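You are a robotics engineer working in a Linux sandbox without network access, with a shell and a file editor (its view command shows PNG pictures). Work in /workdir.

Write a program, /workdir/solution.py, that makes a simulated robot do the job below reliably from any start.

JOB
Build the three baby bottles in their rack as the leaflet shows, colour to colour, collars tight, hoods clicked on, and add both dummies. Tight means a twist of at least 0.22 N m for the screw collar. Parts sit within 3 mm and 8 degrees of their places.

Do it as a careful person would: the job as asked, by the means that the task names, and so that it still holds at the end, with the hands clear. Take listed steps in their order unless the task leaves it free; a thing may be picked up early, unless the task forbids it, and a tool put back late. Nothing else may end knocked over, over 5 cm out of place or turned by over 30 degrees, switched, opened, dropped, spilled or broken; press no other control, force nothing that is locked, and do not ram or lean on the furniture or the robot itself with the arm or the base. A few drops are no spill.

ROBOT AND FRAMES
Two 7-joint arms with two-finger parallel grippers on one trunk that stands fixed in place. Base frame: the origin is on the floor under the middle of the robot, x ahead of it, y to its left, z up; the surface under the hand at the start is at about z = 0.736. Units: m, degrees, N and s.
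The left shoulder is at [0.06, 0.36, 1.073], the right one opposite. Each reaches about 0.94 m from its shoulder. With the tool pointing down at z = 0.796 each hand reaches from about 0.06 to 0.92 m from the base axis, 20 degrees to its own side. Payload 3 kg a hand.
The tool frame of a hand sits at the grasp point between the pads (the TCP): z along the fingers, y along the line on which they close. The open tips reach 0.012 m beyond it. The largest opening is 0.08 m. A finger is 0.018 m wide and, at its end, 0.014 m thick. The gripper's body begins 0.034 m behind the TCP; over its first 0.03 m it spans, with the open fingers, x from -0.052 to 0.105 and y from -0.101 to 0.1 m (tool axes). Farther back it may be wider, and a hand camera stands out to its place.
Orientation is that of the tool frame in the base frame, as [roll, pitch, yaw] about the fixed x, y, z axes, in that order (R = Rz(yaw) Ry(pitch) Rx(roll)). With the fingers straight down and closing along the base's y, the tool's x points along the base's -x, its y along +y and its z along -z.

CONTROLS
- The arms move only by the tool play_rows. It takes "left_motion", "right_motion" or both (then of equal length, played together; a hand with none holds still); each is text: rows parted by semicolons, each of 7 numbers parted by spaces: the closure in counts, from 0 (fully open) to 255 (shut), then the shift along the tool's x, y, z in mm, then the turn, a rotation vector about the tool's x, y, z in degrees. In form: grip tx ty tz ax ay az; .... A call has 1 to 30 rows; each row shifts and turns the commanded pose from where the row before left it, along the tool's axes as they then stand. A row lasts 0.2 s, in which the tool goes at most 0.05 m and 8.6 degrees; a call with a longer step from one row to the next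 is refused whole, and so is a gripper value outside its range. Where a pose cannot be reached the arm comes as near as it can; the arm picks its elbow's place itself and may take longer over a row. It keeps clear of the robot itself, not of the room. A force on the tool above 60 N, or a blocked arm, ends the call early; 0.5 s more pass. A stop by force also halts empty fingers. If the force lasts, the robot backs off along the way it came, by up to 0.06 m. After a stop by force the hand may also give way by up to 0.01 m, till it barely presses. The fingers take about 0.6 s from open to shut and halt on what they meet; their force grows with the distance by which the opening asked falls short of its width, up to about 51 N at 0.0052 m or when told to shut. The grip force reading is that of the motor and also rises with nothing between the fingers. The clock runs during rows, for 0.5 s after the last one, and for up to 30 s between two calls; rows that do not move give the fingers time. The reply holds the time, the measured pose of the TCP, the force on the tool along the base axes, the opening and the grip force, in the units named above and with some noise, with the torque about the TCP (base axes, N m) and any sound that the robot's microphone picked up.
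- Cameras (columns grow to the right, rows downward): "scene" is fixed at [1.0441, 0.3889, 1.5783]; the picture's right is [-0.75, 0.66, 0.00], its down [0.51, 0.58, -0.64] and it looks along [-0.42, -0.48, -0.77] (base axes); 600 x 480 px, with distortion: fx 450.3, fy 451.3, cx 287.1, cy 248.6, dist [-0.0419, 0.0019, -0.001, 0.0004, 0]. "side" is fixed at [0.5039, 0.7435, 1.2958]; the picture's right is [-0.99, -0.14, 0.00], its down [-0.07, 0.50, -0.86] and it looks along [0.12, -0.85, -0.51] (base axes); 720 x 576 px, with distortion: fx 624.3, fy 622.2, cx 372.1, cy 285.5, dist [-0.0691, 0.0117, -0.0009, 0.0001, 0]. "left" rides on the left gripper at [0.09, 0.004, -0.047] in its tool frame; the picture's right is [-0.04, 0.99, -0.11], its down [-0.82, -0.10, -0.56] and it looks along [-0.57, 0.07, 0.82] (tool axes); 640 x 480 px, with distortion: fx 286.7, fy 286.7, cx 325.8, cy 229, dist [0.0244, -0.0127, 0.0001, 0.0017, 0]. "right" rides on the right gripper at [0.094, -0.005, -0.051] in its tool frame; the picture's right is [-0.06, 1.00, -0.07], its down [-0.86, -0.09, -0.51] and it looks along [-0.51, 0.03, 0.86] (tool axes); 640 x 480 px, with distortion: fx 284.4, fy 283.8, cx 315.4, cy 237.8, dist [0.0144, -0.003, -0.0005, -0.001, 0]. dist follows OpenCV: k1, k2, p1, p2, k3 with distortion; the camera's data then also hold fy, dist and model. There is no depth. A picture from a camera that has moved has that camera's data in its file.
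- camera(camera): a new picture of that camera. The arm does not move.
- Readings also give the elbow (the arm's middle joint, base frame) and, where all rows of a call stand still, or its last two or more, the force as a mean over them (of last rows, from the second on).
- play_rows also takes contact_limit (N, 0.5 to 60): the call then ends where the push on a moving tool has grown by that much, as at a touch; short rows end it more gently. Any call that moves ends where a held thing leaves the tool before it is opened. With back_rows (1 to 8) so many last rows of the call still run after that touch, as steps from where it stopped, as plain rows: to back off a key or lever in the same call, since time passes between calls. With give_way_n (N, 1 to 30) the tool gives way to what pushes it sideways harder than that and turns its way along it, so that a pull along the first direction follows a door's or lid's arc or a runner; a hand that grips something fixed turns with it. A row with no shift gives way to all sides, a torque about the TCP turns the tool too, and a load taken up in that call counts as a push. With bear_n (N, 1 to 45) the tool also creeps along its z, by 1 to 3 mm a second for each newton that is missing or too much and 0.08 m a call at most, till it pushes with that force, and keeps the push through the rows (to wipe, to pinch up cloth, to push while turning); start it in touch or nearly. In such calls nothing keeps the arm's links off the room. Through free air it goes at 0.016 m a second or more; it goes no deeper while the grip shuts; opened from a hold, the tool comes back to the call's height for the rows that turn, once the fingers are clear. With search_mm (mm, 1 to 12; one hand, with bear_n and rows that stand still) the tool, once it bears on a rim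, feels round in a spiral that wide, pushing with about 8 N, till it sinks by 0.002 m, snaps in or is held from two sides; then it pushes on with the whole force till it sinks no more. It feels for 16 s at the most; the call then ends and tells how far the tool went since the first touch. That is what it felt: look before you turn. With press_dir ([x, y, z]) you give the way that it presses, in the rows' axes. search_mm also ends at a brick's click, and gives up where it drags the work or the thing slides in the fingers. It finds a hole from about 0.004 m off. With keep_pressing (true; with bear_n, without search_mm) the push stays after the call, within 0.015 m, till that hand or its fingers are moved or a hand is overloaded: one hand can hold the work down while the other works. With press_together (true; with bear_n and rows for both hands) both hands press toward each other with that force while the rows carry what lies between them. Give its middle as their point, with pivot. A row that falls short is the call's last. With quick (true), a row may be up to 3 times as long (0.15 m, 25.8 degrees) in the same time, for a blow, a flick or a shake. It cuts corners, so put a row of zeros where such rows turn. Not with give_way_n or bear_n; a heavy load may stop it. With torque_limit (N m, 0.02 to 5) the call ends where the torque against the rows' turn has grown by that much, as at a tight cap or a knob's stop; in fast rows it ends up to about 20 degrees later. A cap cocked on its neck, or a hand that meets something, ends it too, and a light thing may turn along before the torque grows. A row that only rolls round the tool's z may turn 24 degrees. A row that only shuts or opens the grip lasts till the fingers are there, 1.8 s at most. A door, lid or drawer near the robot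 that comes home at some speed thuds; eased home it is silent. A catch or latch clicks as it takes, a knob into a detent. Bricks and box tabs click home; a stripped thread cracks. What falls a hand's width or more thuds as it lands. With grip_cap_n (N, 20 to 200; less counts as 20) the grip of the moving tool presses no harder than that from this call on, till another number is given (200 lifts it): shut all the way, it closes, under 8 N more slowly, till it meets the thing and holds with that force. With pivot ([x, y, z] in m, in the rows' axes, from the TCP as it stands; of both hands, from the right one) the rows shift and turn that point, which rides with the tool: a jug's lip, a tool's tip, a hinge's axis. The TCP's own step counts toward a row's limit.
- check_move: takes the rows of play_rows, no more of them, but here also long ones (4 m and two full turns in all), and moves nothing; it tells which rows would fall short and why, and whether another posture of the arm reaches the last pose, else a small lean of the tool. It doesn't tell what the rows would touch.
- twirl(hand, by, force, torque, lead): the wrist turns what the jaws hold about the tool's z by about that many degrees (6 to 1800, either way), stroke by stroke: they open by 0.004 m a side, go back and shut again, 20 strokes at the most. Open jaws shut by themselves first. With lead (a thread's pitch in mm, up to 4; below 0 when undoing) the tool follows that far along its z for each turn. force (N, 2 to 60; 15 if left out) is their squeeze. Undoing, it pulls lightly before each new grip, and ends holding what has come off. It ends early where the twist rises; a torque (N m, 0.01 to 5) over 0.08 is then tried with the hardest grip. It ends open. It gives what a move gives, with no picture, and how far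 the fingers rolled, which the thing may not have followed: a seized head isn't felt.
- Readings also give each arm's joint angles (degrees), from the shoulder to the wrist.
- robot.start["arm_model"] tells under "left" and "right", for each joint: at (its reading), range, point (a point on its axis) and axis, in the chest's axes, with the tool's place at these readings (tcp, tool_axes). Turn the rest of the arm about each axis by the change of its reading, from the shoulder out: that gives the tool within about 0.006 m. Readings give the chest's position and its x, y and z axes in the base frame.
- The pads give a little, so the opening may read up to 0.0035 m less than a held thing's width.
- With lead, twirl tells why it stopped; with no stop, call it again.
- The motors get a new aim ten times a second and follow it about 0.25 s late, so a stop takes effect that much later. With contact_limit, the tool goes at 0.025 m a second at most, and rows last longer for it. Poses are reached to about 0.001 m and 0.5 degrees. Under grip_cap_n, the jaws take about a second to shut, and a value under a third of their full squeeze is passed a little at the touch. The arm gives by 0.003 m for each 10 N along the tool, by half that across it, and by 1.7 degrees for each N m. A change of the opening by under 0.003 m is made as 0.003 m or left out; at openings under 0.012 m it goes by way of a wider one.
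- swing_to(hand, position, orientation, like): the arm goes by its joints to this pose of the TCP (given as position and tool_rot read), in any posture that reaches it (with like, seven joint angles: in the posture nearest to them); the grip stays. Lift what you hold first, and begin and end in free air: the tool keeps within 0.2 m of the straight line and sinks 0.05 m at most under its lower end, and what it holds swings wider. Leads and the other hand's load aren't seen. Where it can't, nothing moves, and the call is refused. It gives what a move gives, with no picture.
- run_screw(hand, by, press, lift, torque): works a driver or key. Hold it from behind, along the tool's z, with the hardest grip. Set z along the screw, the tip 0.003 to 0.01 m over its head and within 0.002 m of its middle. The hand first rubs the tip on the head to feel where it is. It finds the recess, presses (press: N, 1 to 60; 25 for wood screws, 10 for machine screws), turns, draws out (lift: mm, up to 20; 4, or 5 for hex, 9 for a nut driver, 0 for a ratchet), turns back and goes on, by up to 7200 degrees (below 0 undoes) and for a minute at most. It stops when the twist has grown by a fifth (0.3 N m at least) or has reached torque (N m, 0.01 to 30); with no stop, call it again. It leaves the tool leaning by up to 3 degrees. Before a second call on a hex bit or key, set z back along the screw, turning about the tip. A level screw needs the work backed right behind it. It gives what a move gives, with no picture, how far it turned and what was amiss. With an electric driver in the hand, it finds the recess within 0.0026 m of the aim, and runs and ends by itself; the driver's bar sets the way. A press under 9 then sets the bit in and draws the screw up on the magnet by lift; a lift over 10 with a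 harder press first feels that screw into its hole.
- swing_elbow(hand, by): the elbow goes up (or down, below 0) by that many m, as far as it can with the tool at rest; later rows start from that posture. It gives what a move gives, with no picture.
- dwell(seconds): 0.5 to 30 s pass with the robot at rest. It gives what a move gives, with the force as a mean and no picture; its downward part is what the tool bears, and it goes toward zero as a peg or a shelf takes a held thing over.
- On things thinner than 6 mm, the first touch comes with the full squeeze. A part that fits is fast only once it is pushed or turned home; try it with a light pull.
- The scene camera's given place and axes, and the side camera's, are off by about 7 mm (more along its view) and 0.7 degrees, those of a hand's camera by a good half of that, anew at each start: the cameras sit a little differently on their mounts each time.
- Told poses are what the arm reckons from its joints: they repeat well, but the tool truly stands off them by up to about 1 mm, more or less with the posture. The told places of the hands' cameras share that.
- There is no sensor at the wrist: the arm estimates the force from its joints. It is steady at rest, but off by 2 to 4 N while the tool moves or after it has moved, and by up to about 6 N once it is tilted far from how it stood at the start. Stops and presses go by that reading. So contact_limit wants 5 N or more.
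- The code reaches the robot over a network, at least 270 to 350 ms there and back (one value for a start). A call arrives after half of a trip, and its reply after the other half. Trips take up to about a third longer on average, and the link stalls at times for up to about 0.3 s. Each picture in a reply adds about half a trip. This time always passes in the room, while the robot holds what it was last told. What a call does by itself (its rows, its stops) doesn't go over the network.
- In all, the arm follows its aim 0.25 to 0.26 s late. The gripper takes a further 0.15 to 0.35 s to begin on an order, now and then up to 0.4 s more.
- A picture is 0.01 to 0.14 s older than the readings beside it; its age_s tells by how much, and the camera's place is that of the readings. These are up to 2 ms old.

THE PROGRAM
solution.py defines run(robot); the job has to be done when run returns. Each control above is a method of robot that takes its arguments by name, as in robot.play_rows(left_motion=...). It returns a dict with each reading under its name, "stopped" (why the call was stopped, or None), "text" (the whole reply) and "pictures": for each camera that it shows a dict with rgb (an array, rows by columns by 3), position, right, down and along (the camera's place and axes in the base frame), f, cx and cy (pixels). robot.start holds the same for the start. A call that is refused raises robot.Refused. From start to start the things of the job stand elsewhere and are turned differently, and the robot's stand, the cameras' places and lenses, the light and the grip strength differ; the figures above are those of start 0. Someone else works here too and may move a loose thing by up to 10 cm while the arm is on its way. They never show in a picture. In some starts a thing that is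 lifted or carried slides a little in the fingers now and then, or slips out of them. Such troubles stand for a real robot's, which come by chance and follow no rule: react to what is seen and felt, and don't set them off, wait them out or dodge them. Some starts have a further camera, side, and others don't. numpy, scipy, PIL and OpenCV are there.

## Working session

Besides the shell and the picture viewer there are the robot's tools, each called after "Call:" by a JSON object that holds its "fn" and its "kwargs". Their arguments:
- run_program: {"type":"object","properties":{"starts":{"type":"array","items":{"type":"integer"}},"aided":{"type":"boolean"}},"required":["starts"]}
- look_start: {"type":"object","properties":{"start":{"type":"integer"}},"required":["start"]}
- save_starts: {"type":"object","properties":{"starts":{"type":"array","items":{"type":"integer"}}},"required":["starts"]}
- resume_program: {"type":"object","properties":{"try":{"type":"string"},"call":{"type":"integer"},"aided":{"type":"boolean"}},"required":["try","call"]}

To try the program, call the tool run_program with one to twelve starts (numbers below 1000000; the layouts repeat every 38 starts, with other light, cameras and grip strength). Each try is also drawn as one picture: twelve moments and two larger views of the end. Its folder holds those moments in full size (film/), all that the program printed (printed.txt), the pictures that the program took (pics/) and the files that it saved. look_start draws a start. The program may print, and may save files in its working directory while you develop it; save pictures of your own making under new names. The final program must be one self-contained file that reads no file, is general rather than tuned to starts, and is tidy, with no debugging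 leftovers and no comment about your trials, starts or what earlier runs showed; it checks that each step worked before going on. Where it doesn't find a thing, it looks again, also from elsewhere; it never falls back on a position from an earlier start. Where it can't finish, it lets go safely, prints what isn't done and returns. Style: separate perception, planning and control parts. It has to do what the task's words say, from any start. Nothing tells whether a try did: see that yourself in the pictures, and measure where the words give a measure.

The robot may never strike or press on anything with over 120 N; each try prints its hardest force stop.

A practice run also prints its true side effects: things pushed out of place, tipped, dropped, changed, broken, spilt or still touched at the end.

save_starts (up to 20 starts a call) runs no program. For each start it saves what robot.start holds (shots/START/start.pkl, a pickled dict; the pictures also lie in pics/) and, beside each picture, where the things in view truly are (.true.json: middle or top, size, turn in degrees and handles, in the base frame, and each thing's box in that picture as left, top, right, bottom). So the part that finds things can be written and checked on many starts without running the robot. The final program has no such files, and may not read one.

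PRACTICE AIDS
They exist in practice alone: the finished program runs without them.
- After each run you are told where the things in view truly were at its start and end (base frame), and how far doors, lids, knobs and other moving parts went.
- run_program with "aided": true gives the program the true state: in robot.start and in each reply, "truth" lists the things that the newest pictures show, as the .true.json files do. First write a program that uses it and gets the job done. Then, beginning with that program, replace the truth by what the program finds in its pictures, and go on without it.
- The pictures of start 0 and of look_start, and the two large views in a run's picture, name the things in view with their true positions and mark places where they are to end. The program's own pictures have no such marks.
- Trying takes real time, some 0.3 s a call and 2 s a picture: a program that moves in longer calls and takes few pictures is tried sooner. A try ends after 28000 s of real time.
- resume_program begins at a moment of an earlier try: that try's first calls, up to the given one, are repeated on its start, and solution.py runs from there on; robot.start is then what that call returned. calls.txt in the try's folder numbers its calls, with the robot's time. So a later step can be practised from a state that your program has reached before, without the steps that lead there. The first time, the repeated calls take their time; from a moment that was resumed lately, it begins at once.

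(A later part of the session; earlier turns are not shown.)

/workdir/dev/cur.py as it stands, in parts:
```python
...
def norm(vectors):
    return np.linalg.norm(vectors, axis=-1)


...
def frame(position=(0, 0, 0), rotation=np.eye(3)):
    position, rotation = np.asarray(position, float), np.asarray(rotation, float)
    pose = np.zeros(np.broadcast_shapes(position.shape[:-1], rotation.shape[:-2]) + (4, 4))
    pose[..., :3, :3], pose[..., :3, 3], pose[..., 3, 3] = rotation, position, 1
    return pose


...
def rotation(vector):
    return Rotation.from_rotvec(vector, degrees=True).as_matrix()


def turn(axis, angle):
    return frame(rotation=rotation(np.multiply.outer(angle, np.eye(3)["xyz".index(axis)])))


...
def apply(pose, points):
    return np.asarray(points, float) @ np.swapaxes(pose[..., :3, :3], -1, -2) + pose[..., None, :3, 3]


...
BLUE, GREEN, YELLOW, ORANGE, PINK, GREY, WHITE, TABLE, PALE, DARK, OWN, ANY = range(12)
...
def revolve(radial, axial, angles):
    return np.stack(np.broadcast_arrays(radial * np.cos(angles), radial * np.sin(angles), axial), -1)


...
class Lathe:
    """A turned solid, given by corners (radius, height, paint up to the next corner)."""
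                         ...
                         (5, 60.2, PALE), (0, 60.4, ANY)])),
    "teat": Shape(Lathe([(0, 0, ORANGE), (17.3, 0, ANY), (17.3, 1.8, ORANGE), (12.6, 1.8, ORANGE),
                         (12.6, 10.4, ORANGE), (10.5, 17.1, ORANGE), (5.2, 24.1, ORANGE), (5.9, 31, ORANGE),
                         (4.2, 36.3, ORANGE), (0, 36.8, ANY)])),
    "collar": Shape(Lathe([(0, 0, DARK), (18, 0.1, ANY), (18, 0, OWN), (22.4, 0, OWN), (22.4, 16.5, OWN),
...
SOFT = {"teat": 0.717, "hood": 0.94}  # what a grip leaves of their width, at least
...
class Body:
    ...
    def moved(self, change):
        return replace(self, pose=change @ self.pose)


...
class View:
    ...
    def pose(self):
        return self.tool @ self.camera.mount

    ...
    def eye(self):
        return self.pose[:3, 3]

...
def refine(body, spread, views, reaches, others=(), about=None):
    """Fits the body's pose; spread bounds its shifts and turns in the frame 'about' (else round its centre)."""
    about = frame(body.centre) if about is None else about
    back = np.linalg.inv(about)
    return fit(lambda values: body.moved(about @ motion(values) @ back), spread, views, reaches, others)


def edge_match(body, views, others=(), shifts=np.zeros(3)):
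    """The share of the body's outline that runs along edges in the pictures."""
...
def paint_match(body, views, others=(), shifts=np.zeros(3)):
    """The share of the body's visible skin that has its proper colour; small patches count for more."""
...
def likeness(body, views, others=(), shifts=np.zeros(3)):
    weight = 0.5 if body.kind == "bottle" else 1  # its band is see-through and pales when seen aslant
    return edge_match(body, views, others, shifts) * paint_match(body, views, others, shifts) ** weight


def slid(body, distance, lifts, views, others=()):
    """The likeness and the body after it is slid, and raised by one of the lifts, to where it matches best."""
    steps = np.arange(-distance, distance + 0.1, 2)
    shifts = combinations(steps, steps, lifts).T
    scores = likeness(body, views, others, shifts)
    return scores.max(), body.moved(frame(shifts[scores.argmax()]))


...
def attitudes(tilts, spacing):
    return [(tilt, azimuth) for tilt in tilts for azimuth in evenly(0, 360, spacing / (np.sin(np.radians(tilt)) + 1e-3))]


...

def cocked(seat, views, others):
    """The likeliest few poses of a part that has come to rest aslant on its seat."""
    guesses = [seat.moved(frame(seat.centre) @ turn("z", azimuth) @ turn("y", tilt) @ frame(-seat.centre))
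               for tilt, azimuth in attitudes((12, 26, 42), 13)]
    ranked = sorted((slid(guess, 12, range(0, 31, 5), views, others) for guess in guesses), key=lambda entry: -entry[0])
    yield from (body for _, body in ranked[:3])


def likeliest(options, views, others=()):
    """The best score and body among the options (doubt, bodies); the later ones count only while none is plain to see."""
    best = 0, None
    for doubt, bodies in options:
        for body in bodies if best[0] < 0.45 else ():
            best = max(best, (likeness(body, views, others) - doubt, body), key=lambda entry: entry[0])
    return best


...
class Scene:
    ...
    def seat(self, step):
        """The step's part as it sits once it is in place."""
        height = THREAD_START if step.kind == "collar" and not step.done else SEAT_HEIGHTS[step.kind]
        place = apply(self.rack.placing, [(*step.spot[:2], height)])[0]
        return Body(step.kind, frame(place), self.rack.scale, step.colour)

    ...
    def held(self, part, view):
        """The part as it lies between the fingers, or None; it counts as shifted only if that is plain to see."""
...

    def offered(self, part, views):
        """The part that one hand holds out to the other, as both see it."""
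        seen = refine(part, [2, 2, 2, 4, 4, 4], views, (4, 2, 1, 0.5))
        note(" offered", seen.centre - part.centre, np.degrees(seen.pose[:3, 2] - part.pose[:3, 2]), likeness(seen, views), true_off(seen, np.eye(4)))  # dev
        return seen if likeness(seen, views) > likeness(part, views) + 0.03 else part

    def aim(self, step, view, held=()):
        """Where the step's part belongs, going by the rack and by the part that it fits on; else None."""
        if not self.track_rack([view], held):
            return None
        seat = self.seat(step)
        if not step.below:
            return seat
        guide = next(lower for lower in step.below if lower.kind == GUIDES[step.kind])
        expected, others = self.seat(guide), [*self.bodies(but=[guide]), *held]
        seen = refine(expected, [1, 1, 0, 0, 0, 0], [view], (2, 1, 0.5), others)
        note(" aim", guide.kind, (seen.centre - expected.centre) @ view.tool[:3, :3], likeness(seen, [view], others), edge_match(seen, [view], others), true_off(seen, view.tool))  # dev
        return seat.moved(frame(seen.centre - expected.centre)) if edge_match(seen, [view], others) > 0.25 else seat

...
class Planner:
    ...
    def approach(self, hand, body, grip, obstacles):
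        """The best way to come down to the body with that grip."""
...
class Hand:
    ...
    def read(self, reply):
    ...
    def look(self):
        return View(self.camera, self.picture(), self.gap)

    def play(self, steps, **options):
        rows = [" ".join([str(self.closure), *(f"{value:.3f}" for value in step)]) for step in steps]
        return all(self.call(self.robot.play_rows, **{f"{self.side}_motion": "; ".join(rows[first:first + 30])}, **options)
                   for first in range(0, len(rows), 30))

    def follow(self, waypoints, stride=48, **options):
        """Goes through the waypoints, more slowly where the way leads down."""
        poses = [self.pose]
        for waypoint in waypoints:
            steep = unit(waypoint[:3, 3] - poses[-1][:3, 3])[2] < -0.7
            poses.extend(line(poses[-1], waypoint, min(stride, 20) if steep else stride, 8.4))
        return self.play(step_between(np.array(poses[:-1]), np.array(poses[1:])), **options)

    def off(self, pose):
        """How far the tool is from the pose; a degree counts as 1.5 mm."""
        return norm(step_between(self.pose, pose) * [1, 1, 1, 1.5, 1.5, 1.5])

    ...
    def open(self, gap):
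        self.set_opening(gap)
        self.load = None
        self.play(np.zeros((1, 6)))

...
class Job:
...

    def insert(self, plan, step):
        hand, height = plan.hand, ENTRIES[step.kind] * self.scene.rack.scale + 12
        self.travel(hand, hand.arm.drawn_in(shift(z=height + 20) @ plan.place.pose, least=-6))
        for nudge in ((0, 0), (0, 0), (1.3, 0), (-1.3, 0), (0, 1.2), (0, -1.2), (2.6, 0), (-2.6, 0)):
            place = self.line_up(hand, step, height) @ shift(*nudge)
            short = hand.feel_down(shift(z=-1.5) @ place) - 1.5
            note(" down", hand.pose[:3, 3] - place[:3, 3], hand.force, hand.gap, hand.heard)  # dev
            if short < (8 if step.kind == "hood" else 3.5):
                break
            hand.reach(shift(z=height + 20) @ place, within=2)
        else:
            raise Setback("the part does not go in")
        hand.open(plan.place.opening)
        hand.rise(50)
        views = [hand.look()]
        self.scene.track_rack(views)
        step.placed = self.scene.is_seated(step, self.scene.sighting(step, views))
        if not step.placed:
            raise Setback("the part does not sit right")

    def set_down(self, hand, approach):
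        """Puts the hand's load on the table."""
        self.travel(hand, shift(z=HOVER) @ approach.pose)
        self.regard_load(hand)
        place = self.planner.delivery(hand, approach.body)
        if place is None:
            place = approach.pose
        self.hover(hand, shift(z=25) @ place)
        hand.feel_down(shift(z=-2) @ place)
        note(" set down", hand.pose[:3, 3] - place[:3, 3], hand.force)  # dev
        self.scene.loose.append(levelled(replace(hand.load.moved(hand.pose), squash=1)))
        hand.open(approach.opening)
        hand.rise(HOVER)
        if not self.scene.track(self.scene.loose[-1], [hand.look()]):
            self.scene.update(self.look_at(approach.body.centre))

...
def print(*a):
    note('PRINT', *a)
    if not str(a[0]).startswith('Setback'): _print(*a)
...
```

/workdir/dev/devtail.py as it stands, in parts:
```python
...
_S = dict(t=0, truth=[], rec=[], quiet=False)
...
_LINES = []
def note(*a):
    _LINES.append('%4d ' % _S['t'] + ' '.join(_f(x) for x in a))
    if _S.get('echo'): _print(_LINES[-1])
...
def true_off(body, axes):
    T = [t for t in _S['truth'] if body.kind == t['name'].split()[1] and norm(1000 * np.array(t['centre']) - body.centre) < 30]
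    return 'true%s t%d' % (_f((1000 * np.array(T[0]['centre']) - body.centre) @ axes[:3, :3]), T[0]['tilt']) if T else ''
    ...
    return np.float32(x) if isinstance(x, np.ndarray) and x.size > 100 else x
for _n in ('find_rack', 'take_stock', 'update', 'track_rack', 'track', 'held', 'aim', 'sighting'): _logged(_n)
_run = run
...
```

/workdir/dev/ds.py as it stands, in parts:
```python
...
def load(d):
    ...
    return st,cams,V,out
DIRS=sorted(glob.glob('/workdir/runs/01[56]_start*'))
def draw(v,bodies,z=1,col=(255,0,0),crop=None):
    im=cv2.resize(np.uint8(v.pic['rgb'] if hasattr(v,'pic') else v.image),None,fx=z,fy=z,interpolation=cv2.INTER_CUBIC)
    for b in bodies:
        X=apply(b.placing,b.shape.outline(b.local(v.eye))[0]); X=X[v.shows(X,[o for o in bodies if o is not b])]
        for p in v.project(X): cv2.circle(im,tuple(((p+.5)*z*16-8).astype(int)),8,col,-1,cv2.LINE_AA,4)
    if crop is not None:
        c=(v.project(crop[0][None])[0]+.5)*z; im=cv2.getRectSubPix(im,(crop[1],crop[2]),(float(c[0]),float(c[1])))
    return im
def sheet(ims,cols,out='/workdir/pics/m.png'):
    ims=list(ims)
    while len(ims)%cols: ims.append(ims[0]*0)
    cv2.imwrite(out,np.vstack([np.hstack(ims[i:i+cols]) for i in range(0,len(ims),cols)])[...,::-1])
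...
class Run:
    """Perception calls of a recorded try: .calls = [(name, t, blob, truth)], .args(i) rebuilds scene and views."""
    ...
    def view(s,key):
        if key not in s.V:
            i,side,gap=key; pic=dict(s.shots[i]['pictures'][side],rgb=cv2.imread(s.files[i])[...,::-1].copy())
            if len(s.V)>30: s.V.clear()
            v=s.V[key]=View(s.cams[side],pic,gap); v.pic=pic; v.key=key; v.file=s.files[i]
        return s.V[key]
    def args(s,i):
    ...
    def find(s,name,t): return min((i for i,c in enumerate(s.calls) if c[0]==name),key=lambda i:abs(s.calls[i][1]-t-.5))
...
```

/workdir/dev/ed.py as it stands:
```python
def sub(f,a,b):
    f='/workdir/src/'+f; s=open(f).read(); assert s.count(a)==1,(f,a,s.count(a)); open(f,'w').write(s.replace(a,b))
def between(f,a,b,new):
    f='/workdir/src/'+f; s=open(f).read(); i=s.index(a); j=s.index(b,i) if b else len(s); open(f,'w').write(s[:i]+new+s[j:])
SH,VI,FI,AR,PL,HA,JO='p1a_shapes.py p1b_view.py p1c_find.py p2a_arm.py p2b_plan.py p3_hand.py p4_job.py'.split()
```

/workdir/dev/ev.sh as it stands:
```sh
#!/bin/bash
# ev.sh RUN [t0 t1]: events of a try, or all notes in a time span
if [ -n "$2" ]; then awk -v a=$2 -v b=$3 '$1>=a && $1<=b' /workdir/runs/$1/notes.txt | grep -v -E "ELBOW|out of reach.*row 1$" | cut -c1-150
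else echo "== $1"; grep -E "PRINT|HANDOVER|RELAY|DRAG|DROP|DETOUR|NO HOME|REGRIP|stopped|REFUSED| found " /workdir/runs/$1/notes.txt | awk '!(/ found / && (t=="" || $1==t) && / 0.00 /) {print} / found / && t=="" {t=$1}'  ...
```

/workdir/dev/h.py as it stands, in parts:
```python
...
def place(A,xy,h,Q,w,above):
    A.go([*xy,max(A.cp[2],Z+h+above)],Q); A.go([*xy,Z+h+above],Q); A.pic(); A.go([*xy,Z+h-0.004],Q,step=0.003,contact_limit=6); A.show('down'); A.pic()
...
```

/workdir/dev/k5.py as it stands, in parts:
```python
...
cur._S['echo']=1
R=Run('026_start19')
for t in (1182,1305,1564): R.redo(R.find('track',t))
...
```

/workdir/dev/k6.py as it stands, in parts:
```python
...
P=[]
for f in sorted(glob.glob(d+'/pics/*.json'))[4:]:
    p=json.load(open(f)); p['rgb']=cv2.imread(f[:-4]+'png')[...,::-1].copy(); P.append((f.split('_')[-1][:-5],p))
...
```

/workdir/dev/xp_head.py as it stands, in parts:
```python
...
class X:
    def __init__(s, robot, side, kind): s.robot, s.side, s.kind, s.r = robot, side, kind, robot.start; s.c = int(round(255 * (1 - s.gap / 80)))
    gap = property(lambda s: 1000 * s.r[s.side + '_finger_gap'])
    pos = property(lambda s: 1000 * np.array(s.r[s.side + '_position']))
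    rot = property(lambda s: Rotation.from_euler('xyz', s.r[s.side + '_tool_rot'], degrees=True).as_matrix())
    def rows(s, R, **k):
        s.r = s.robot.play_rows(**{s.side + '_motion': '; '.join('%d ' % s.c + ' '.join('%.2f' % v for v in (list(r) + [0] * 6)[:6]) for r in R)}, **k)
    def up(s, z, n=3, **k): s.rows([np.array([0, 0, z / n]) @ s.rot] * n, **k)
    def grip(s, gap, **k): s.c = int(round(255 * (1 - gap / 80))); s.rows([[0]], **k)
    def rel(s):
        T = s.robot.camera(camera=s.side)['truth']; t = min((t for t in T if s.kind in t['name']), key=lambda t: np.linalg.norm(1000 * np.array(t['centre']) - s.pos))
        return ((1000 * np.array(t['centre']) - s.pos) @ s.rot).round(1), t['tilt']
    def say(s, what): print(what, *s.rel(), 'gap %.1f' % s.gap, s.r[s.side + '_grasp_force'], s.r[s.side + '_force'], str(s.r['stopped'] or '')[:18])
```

```bash
cd /workdir; cat dev/xp_head.py - > solution.py <<'EOF'
def run(robot):
    x = X(robot, 'left', 'teat'); g = x.gap; w = g - 16
    P, R = x.pos, x.rot
    def goto(d, n=3):
        for _ in range(n):
            e = (P - x.pos) @ x.rot + d
            if np.linalg.norm(e) > .45: x.rows([[*e, *Rotation.from_matrix(x.rot.T @ R).as_rotvec(degrees=True)]])
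    def clings(): x.grip(g); return abs(x.rel()[0][1]) > 5
    def free():
        for n in range(1, 5):
            x.grip(w + 7); x.rows([[0, 0, 0, 0, a] for a in (5, 5, -5, -5, -5, -5, 5, 5)], contact_limit=15)
            if not clings(): return n
        return 9
    print('first', free())
    up = np.array([0, 0, 24]) @ R
    for mode in (-2.5, 'cap22'):
        out = []
        for dx, dy in ((0, 0), (0, 1), (0, -1), (0, 2), (0, -2), (0, 3), (0, -3), (2, 0), (-2, 0), (3, 0), (-3, 0)):
            goto(np.array([0, 0, .5])); d = x.rel()[0] * [1, 1, 0]; x.rows([d])
            x.grip(0, grip_cap_n=22) if isinstance(mode, str) else x.grip(w + mode, grip_cap_n=22)
            x.up(24); x.rows([[0]] * 3); f = x.r[x.side + '_grasp_force'], x.gap
            t = x.rel()[0]; x.kind = 'vent'; v = x.rel()[0]; x.kind = 'teat'
            e = ((v - t) @ x.rot.T * [1, 1, 0] + x.pos - P) @ R
            goto(e + [dx, dy, 0]); x.up(-26, 9, contact_limit=7)
            if x.pos[2] - P[2] > 3: x.up(2, 1); x.up(P[2] - x.pos[2] - 2, 5, contact_limit=11)
            h = x.pos[2] - P[2]; r = x.rel()
            if h > 3: x.up(8); goto(e); x.up(-26, 9, contact_limit=11)
            out.append((dx, dy, int(h), r[1], round(f[0]), round(f[1]), free() if clings() else 0))
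            if x.rel()[1] > 12: print(mode, out, 'lost'); return
        print(mode, out)
EOF
```

```text
(no output)
```

Call:
{"fn": "resume_program", "kwargs": {"try": "029_start33", "call": 199, "aided": true}}

```text
start 33: the program ran to its end; ended at 923 s after 444 calls; force stops 0; side effects: the hand isn't clear of baby teat2; picture: runs/033_start33/film.png
truly, at the start (base frame, m): bottle rack middle [0.504, 0.043, 0.752], turned 12.0 degrees; baby bottle middle [0.464, 0.306, 0.787], turned 122.0 degrees; air vent middle [0.44, -0.325, 0.764], turned 178.0 degrees; bottle teat middle [0.796, 0.445, 0.753], turned 129.0 degrees; baby bottle middle [0.766, 0.341, 0.787], turned 66.0 degrees; air vent middle [0.716, -0.05, 0.764], turned -105.0 degrees; bottle teat middle [0.453, 0.375, 0.753], turned -134.0 degrees; baby bottle middle [0.718, 0.202, 0.787], turned 16.0 degrees; air vent middle [0.74, -0.231, 0.764], turned -110.0 degrees; bottle teat middle [0.551, 0.428, 0.753], turned -103.0 degrees; baby dummy middle [0.575, -0.313, 0.755], turned 73.0 degrees; baby dummy middle [0.481, -0.129, 0.755], turned -92.0 degrees; screw collar middle [0.492, -0.233, 0.746], turned 4.0 degrees; bottle hood middle [0.381, -0.267, 0.754], turned -94.0 degrees; screw collar middle [0.687, -0.439, 0.746], turned -133.0 degrees; bottle hood middle [0.509, 0.156, 0.754], turned -99.0 degrees
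truly, at the end (base frame, m): bottle rack middle [0.504, 0.043, 0.752], turned 12.0 degrees; baby bottle middle [0.411, 0.045, 0.794], turned 62.0 degrees; air vent middle [0.412, 0.045, 0.831], turned -162.0 degrees; bottle teat middle [0.413, 0.044, 0.868], turned 85.0 degrees; baby bottle middle [0.5, 0.063, 0.794], turned 48.0 degrees; air vent middle [0.5, 0.064, 0.831], turned -133.0 degrees; bottle teat middle [0.453, 0.375, 0.753], turned -134.0 degrees; baby bottle middle [0.587, 0.083, 0.794], turned 16.0 degrees; air vent middle [0.587, 0.084, 0.831], turned -80.0 degrees; bottle teat middle [0.5, 0.063, 0.868], turned -153.0 degrees; baby dummy middle [0.575, -0.313, 0.755], turned 73.0 degrees; baby dummy middle [0.481, -0.129, 0.755], turned -92.0 degrees; screw collar middle [0.492, -0.233, 0.746], turned 4.0 degrees; bottle hood middle [0.381, -0.267, 0.754], turned -94.0 degrees; screw collar middle [0.687, -0.439, 0.746], turned -133.0 degrees; bottle hood middle [0.509, 0.156, 0.754], turned -99.0 degrees
first 1
-2.5 [(0, 0, -1, 0, 11, 24, 0), (0, 1, 0, 3, 9, 24, 0), (0, -1, -1, 4, 8, 24, 0), (0, 2, 0, 1, 8, 24, 0), (0, -2, 6, 8, 8, 24, 0), (0, 3, 8, 4, 6, 24, 1), (0, -3, 5, 5, 2, 23, 0), (2, 0, -1, 0, 2, 23, 0), (-2, 0, 0, 1, 4, 21, 0), (3, 0, 0, 9, 8, 24, 0), (-3, 0, 0, 1, 6, 24, 1)]
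cap22 [(0, 0, 0, 1, 24, 23, 1), (0, 1, 0, 1, 21, 24, 0), (0, -1, -1, 1, 24, 24, 0), (0, 2, 7, 3, 23, 24, 0), (0, -2, 7, 2, 24, 24, 0), (0, 3, 8, 2, 26, 23, 1), (0, -3, 6, 1, 22, 24, 0), (2, 0, 0, 1, 26, 23, 0), (-2, 0, 0, 2, 22, 23, 0), (3, 0, 8, 4, 20, 24, 0), (-3, 0, 0, 6, 22, 24, 0)]
```

```bash
cd /workdir/dev; export OMP_NUM_THREADS=1 OPENBLAS_NUM_THREADS=1; grep -h -E "HANDOVER| offered| taken" ../runs/02[569]*/notes.txt | grep -A2 "HANDOVER teat" | grep -v "^--" | cut -c1-120; ls ../runs/032_start26/pics | head -8; ./ev.sh 029_start33 1218 1274 | grep -E "held|grip"; cat > k7.py <<'EOF'
from ds import *
R=Run('029_start33'); ims=[]; t=0; n=0; 
for nm,k,r in R.rec:
    if not r: continue
    t=r.get('time_s',t)
    if nm=='camera':
        if 1255<t<1270: ims.append(cv2.imread(R.files[n])[...,::-1])
        n+=1
sheet(ims,2)
EOF
python3 k7.py
```

```text
 515 HANDOVER teat left 61.6 -130 110.5
 585  offered [0.5 -0.4 0.0] [2.1 0.0 1.2] 0.29 true[1.9 -0.3 2.8] t89
 591  taken 7.35 23.9 11.4 [-1.6 -1.1 1.0] [1.1 1.7 0.8] 25.2
 653 HANDOVER teat right 36.9 140 109.9
 690  offered [0.1 0.1 -0.3] [-0.3 0.0 -0.5] 0.30 true[-0.3 -0.3 -0.8] t86
 699  taken 0.75 9.40 11.4 [1.1 5.3 1.7] [-0.5 -1.2 1.4] 25.7
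1582 HANDOVER teat left 62.1 -110 109.5
1640  offered [0.6 -0.8 -1.2] [-1.5 -0.7 -1.6] 0.23 
1648  taken 0.67 8.10 11.4 [-3.8 -2.9 1.4] [2.2 -0.5 -2.3] 25.0
 463 HANDOVER teat right 22.3 -110 109.0
 530  offered [-0.5 0.3 0.4] [0.2 -0.2 -1.1] 0.20 true[7.1 -2.7 6.4] t75
 540  taken 6.19 0.00 11.0 [5.1 9.6 2.9] [0.3 -0.1 0.8] 22.7
 598 HANDOVER teat left 64.5 -80 109.9
 650  offered [-0.4 1.4 1.3] [0.6 0.9 1.4] 0.33 true[1.2 -2.2 0.1] t80
 658  taken 0.97 6.60 11.0 [0.5 -0.7 0.2] [1.7 0.6 -0.1] 22.7
1486 HANDOVER teat left 28.1 -90 109.7
1534  offered [-1.1 1.5 0.6] [0.1 -0.0 -0.9] 0.39 true[1.5 -2.4 -1.8] t90
1542  taken 0.55 6.30 11.0 [0.0 -1.1 0.0] [0.7 1.0 0.6] 22.7
 489 HANDOVER teat right 27.2 -100 112.7
 551  offered [1.2 0.9 -1.8] [-2.2 1.4 -4.1] 0.36 true[0.8 -1.1 -0.9] t97
 561  taken 0.79 6.60 11.1 [-0.3 1.8 -1.6] [-1.2 -0.4 -0.5] 24.5
 929 HANDOVER teat left 16.4 -110 112.1
 962  offered [0.9 -0.9 -1.7] [-0.9 -0.2 -2.1] 0.33 true[-0.1 1.3 -2.8] t108
 971  taken 0.73 6.50 11.4 [-2.6 -3.3 0.4] [-1.0 -0.3 0.3] 23.5
2203 HANDOVER teat left 18.3 -110 110.3
2268  offered [0.5 -0.3 -0.9] [1.3 0.7 0.6] 0.17 true[4.3 3.7 7.2] t76
2274  taken 5.20 25.1 12.7 [0.3 -0.8 4.4] [-3.4 -1.2 1.5] 26.8
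2332 HANDOVER teat left 18.3 -100 110.7
2371  offered [0.5 -0.2 -1.0] [-0.1 -0.0 -1.7] 0.38 true[-0.2 -0.5 -2.1] t97
2380  taken 1.01 8.00 12.7 [-3.6 -0.3 2.9] [-2.6 -0.1 -0.3] 27.2
 417 HANDOVER teat left 55.1 110 111.6
 453  offered [0.3 0.1 0.2] [-0.1 1.1 0.4] 0.42 true[0.5 0.1 -0.9] t25
 464  taken 1.13 6.70 11.6 [4.5 -1.8 0.7] [3.2 -5.2 -2.3] 25.0
1218 HANDOVER teat right 15.3 -120 112.3
1265  offered [-0.4 0.9 -0.3] [-1.0 0.3 2.3] 0.22 true[5.6 -1.6 3.7] t80
1271  taken 6.95 25.2 11.7 [2.1 1.9 -3.1] [-5.0 1.3 0.4] 24.9
1319 HANDOVER teat right 22.2 -100 109.4
1350  offered [0.4 -0.5 0.1] [1.5 -0.9 0.5] 0.33 true[-0.8 -1.1 -0.6] t97
1359  taken 1.07 6.70 11.7 [2.3 0.8 -2.6] [-0.2 -0.6 -2.0] 25.2
559_right.json
559_right.png
566_right.json
566_right.png
567_right.json
567_right.png
574_right.json
574_right.png
1249  grip 25.5 34.5 [0.5 -0.5 -2.1]
1251  held teat [3.0 0.2 4.7] [13.5 2.6] 0.51 true[-4.9 -0.7 -3.7] t110
```

View /workdir/pics/m.png

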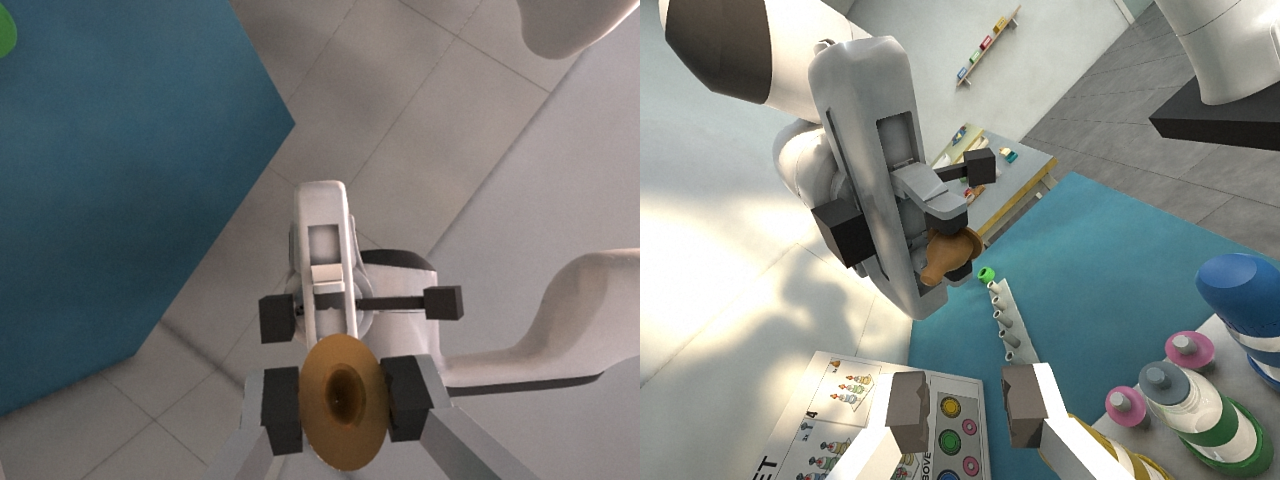

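```bash
cd /workdir/dev; export OMP_NUM_THREADS=1 OPENBLAS_NUM_THREADS=1; cat > e32.py <<'EOF'
from ed import *
sub(SH,'''Lathe([(0, 0, ORANGE), (17.3, 0, ANY), (17.3, 1.8, ORANGE), (12.6, 1.8, ORANGE),
                         (12.6, 10.4, ORANGE), (10.5, 17.1, ORANGE), (5.2, 24.1, ORANGE), (5.9, 31, ORANGE),
                         (4.2, 36.3, ORANGE), (0, 36.8, ANY)])),''','''Lathe([(0, 9, ANY), (7.8, 9, ANY), (7.8, 0, ORANGE), (17.3, 0, ANY), (17.3, 1.8, ORANGE),
                         (12.6, 1.8, ORANGE), (12.6, 10.4, ORANGE), (10.5, 17.1, ORANGE), (5.2, 24.1, ORANGE),
                         (5.9, 31, ORANGE), (4.2, 36.3, ORANGE), (0, 36.8, ANY)])),''')
between(FI,"    def offered(self","    def aim(self",'''    def offered(self, part, views):
        """The part that one hand holds out to the other, as the giver and the taker see it."""
        pads = frame(part.centre, views[0].tool[:3, :3])
        guesses = (slid(part.moved(pads @ turn("y", swing) @ np.linalg.inv(pads)), 10, range(-10, 11, 2), views)[1]
                   for swing in (0, -12, 12, -24, 24))
        _, seen = likeliest([(0, [part]), (0.03, [refine(part, [2, 2, 2, 4, 4, 4], views, (4, 2, 1, 0.5))]),
                             (0.06, (refine(guess, [3, 3, 3, 8, 8, 8], views, (3, 2, 1, 0.5)) for guess in guesses))], views)
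        note(" offered", seen.centre - part.centre, np.degrees(seen.pose[:3, 2] - part.pose[:3, 2]), likeness(seen, views), true_off(seen, np.eye(4))) if seen else None  # dev
        return seen or part

    def clings(self, part, view, play):
        """Whether the part has gone along with one of the fingers, which have each opened by the play."""
        guesses = [part.moved(frame(side * play * view.tool[:3, 1])) for side in (0, -1, 1)]
        _, seen = likeliest([(0, [refine(guess, [2, 2, 2, 4, 4, 0], [view], (3, 2, 1, 0.5)) for guess in guesses])], [view])
        note(" clings", (seen.centre - part.centre) @ view.tool[:3, 1], play, likeness(seen, [view]), true_off(part, view.tool)) if seen else None  # dev
        return bool(seen) and abs((seen.centre - part.centre) @ view.tool[:3, 1]) > 0.7 * play

''')
sub(JO,'''    def insert(self, plan, step):''','''    def release(self, hand, opening):
        """Opens the fingers. A thin wall may cling to a pad; it is rocked off."""
        part = replace(hand.load, squash=1)
        for _ in range(5):
            hand.open(opening)
            if part.kind not in SOFT or not self.scene.clings(part.moved(hand.pose), hand.look(), (opening - hand.width) / 2):
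                return
            note(" CLINGS")  # dev
            hand.open(hand.width + 7)
            hand.follow(hand.pose @ turn("y", np.array([10, -10, 0])), contact_limit=15)

    def insert(self, plan, step):''')
sub(JO,"        hand.open(plan.place.opening)\n","        self.release(hand, plan.place.opening)\n")
sub(JO,"        hand.open(approach.opening)\n","        self.release(hand, approach.opening)\n")
sub(JO,'if short < (8 if step.kind == "hood" else 3.5):','if short < (8 if step.kind in SOFT else 3.5):')
EOF
python3 e32.py; sed -i "s/'held', 'aim', 'sighting')/'held', 'aim', 'sighting', 'offered', 'clings')/" devtail.py; cat > k8.py <<'EOF'
from ds import *
import json
def shots(R):
    t=0;n=0;tr=[];gap={}
    for nm,k,r in R.rec:
        if not r: continue
        t=r.get('time_s',t)
        if nm=='camera': yield n,t,k['camera'],gap.get(k['camera'],80),r.get('truth'); n+=1
        else: gap={s:1000*r[s+'_finger_gap'] for s in ('left','right')}
for d in sorted(glob.glob('/workdir/runs/02[69]_start*')):
    try: L=[l for l in open(d+'/notes.txt') if ' offered' in l]
    except OSError: continue
    if not L: continue
    R=Run(d); S=list(shots(R))
    for l in L:
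        t=int(l[:4]); two=[s for s in S if s[1]<t+1][-2:]; V=[R.view((s[0],s[2],s[3])) for s in two]
        i=max(i for i,c in enumerate(R.calls) if c[0]=='held' and c[1]<t); (sc,part,v),k=R.args(i); cur._S['truth']=R.calls[i][3]; h=sc.held(part,v) or part; a=cur._LINES[-1]
        cur._S['truth']=two[0][4] or two[1][4] or []; sc.offered(h.moved(V[0].tool@np.linalg.inv(v.tool)),V)
        print(d[-2:],t,part.kind,'held',a[a.find('true')-5:],'| old',l[l.find('true')-5:-1],'| new',cur._LINES[-1][cur._LINES[-1].find('true')-5:])
EOF
python3 k8.py; cat > k9.py <<'EOF'
from ds import *
import json
for src,d,kind,side,z in (('029_start26','032_start26','hood','right',957),('029_start33','033_start33','teat','left',408)):
    R=Run(src); (sc,part,v0),k=R.args(R.find('held',z)); load=replace(part.moved(np.linalg.inv(v0.tool)),squash=1); out=[]
    for f in sorted(glob.glob('/workdir/runs/'+d+'/pics/*.json'),key=lambda f:int(f.split('/')[-1].split('_')[0]))[:70]:
        p=json.load(open(f)); p['rgb']=cv2.imread(f[:-4]+'png')[...,::-1].copy(); v=View(R.cams[side],p,60 if kind=='hood' else 41)
        c=sc.clings(load.moved(v.tool),v,8); w=cur._LINES[-1].split(); out.append('%d(%s)'%(float(w[2]),w[4][2:]))
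    print(*out)
EOF
python3 k9.py
```

```text
14 962 teat held 0.50 true[-1.6 0.2 5.0] t110 | old 0.33 true[-0.1 1.3 -2.8] t108 | new 0.41 true[-0.5 1.7 -0.4] t108
14 1498 collar held  0.29  | old 0.30  | new  0.30 
14 1739 hood held 0.59 true[-2.0 0.3 -1.4] t113 | old 0.24 true[3.8 -2.3 2.2] t81 | new 0.41 true[2.0 0.3 2.1] t81
14 1915 hood held 0.28 true[-1.6 0.5 0.7] t113 | old 0.25 true[2.3 -5.5 1.2] t76 | new 0.49 true[0.4 -0.6 0.0] t76
14 2179 dummy held 0.51 true[-0.0 -0.2 0.6] t178 | old 0.63 true[-0.2 0.5 -0.4] t94 | new 0.64 true[-0.2 0.5 -0.4] t94
16 388 vent held 0.19 true[3.0 -1.3 -4.2] t75 | old 0.36 true[-1.4 1.4 1.8] t70 | new 0.40 true[0.3 -1.0 -0.1] t70
16 926 collar held  0.27  | old 0.32  | new  0.35 
18 542 vent held 0.42 true[-0.9 0.2 -0.2] t134 | old 0.49 true[0.1 -1.3 0.0] t84 | new 0.46 true[-0.3 -1.3 -0.3] t84
18 1567 dummy held 0.55 true[-0.3 -1.0 -0.0] t180 | old 0.62 true[-0.2 0.3 -0.5] t95 | new 0.59 true[-0.0 0.5 -0.8] t95
19 725 vent held 0.20 true[-0.4 -1.1 1.3] t75 | old 0.46 true[-0.3 -2.2 0.5] t78 | new 0.46 true[-0.3 -2.2 0.5] t78
19 2268 teat held 0.34 true[-1.8 -0.1 5.4] t110 | old 0.17 true[4.3 3.7 7.2] t76 | new 0.31 true[0.6 -5.3 -1.4] t76
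19 2371 teat held 0.41 true[-0.8 -1.2 2.4] t110 | old 0.38 true[-0.2 -0.5 -2.1] t97 | new 0.36 true[0.0 -1.2 -1.6] t97
26 453 teat held 0.35 true[-0.3 -0.7 -0.1] t110 | old 0.42 true[0.5 0.1 -0.9] t25 | new 0.42 true[0.6 0.0 -0.7] t25
26 1718 hood held 0.52 true[-0.2 -0.1 0.1] t113 | old 0.54 true[-1.4 1.0 0.1] t86 | new 0.53 true[-1.3 0.9 0.3] t86
29 352 vent held 0.29 true[4.6 -0.6 -3.8] t75 | old 0.44 true[-2.2 -3.1 1.0] t70 | new 0.44 true[-2.2 -3.1 2.0] t70
29 1316 hood held 0.48 true[-1.5 -0.5 0.7] t90 | old 0.57 true[1.6 2.8 -1.3] t91 | new 0.56 true[1.4 1.9 -1.1] t91
33 1265 teat held 0.48 true[-3.6 -0.8 -3.9] t110 | old 0.22 true[5.6 -1.6 3.7] t80 | new 0.20 true[4.8 -1.6 4.2] t80
33 1350 teat held 0.46 true[-1.1 0.1 2.4] t110 | old 0.33 true[-0.8 -1.1 -0.6] t97 | new 0.29 true[0.2 -0.2 -2.0] t97
0(47) 0(42) 0(42) 0(44) 0(43) 0(44) 0(46) 0(43) 0(46) 0(41) 0(39) 0(40) 0(40) 1(40) 1(42) 0(45) 0(47) -8(45) 0(46) 0(43) 0(46) 0(48) 0(43) 0(44) 0(41) 0(41) 0(36) 0(42) 0(40) 0(39) 0(44) 0(47) -8(48) -8(48) 0(45) 0(48) 0(41) 0(41) 0(43) 0(42) 0(41) 0(42) 0(38) 0(38) 0(36) 0(36) 0(46) 0(43) 0(46) 0(42) 0(47) 0(44) 1(44) 1(44) 0(40) 0(40) -8(47) 1(43) 1(41) 0(41) 0(40) 1(44) 1(46) 0(46) 0(46) 0(44) 0(40) 0(41) 0(42) -8(48)
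0(37) 0(49) 0(45) 0(44) 0(34) 0(44) 0(44) -1(46) 0(41) 0(44) 0(36) 0(35) 0(37) 0(48) 0(44) 0(44) 0(28) 0(40) 0(40) 0(47) 0(42) 0(42) 0(41) 0(46) 0(45) 0(47) 0(41) 0(42) 0(36) 0(44) 0(46) 0(47) 0(41) 0(41) 0(38) -8(44) 0(48) 0(48) 0(44) 0(34) 0(36) 0(23) 0(33) 0(34) 0(52) 0(36) 0(34) 0(37) 0(40) 0(36) 1(48) 0(25) 0(27) 0(42) 0(47) 0(47) 0(47) 0(40) 0(41) 0(31) 0(38) 0(38) 1(46) 0(41) 0(39) 0(39) 8(45) -1(48) -1(47) 0(50)
```

```bash
cd /workdir/dev; export OMP_NUM_THREADS=1 OPENBLAS_NUM_THREADS=1; cat > k10.py <<'EOF'
exec(open('k8.py').read().split('for d in')[0])
ims=[]
for d,t in (('029_start33',1265),('026_start19',2268)):
    R=Run(d); S=list(shots(R)); two=[s for s in S if s[1]<t+1][-2:]; V=[R.view((s[0],s[2],s[3])) for s in two]
    i=max(i for i,c in enumerate(R.calls) if c[0]=='held' and c[1]<t); (sc,part,v),k=R.args(i); h=sc.held(part,v); M=V[0].tool@np.linalg.inv(v.tool)
    cur._S['truth']=two[0][4]; cur._S['echo']=1
    a=sc.offered(h.moved(M),V); b=sc.offered(part.moved(M),V)
    print([(round(float(edge_match(x,[w])),2),round(float(paint_match(x,[w])),2)) for x in (a,b) for w in V])
    ims+=[draw(w,[x],z,crop=(b.centre,320,320)) for x in (a,b) for w,z in zip(V,(1.8,3))]
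sheet(ims,4)
EOF
python3 k10.py
```

```text
   0  offered [0.0 0.0 0.0] [0.0 0.0 0.0] 0.20 true[4.8 -1.6 4.2] t80
   0  offered [3.1 -4.5 3.8] [13.3 -15.4 17.6] 0.29 true[-1.5 5.9 -2.7] t80
[(0.4, 1.0), (0.1, 0.65), (0.49, 1.0), (0.19, 0.68)]
   0  held teat [-1.3 -0.0 -3.8] [-3.2 0.5] 0.34 
   0  offered [0.0 0.0 0.0] [0.0 0.0 0.0] 0.31 true[0.6 -5.3 -1.4] t76
   0  offered [2.8 1.4 1.5] [4.3 10.7 4.1] 0.37 true[-1.0 -3.9 -0.4] t76
[(0.45, 0.99), (0.18, 0.92), (0.48, 0.99), (0.25, 0.94)]
```

View /workdir/pics/m.png

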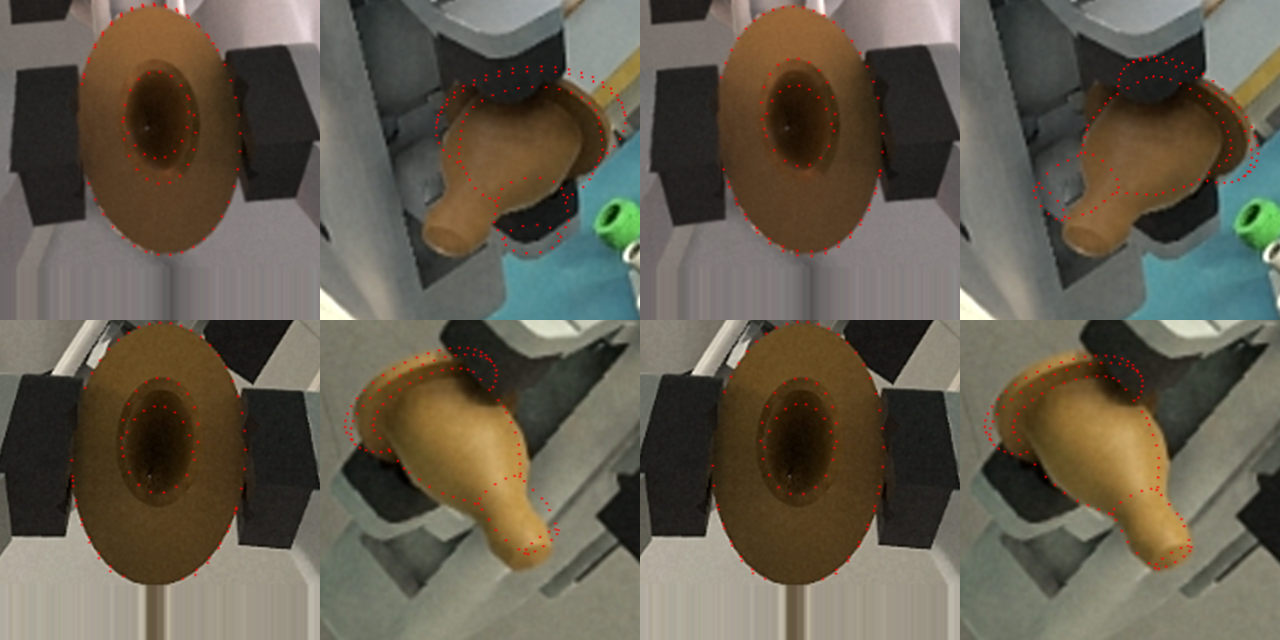

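```bash
cd /workdir/dev; export OMP_NUM_THREADS=1 OPENBLAS_NUM_THREADS=1; cat > e33.py <<'EOF'
from ed import *
between(FI,"def cocked(seat","def likeliest(",'''def cocked(part, pivot, tilts, distance, lifts, views, others=()):
    """The likeliest few poses of a part that has tipped about the pivot and slid a little."""
    guesses = [part.moved(frame(pivot, rotation(part.pose[:3, :3] @ revolve(tilt, 0, np.radians(azimuth)))) @ frame(-pivot))
               for tilt, azimuth in attitudes(tilts, tilts[0])]
    ranked = sorted((slid(guess, distance, lifts, views, others) for guess in guesses), key=lambda entry: -entry[0])
    yield from (body for _, body in ranked[:3])


''')
sub(FI,"cocked(seat, views, others)","cocked(seat, seat.centre, (13, 26, 42), 12, range(0, 31, 5), views, others)")
between(FI,"        pads = frame(part.centre, views[0]",'        note(" offered"','''        guesses = cocked(part, apply(views[0].tool, [[0, 0, 6]])[0], (6, 12, 18, 25), 4, range(-4, 5, 2), views)
        _, seen = likeliest([(0, [part]), (0.03, (refine(guess, [2, 2, 2, 4, 4, 4], views, (3, 2, 1, 0.5))
                                                  for guess in itertools.chain([part], guesses)))], views)
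''')
EOF
python3 e33.py; python3 k8.py | cut -d'|' -f2,3
```

```text
 old 0.33 true[-0.1 1.3 -2.8] t108 | new 0.41 true[0.3 2.1 -2.5] t108
 old 0.30  | new  0.30 
 old 0.24 true[3.8 -2.3 2.2] t81 | new 0.41 true[2.0 0.3 2.1] t81
 old 0.25 true[2.3 -5.5 1.2] t76 | new 0.50 true[0.3 -0.6 -0.0] t76
 old 0.63 true[-0.2 0.5 -0.4] t94 | new 0.64 true[-0.2 0.5 -0.4] t94
 old 0.36 true[-1.4 1.4 1.8] t70 | new 0.39 true[0.2 -0.9 0.5] t70
 old 0.32  | new  0.35 
 old 0.49 true[0.1 -1.3 0.0] t84 | new 0.46 true[-0.3 -1.3 -0.3] t84
 old 0.62 true[-0.2 0.3 -0.5] t95 | new 0.59 true[-0.0 0.5 -0.8] t95
 old 0.46 true[-0.3 -2.2 0.5] t78 | new 0.47 true[-0.3 -2.2 0.5] t78
 old 0.17 true[4.3 3.7 7.2] t76 | new 0.31 true[0.6 -5.3 -1.4] t76
 old 0.38 true[-0.2 -0.5 -2.1] t97 | new 0.40 true[-0.4 -1.5 -0.2] t97
 old 0.42 true[0.5 0.1 -0.9] t25 | new 0.42 true[0.6 0.0 -0.7] t25
 old 0.54 true[-1.4 1.0 0.1] t86 | new 0.53 true[-1.3 0.9 0.3] t86
 old 0.44 true[-2.2 -3.1 1.0] t70 | new 0.46 true[-1.7 -2.3 1.6] t70
 old 0.57 true[1.6 2.8 -1.3] t91 | new 0.56 true[1.4 1.9 -1.1] t91
 old 0.22 true[5.6 -1.6 3.7] t80 | new 0.24 true[2.2 -5.2 -1.9] t80
 old 0.33 true[-0.8 -1.1 -0.6] t97 | new 0.33 true[-0.8 -1.0 -0.7] t97
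```

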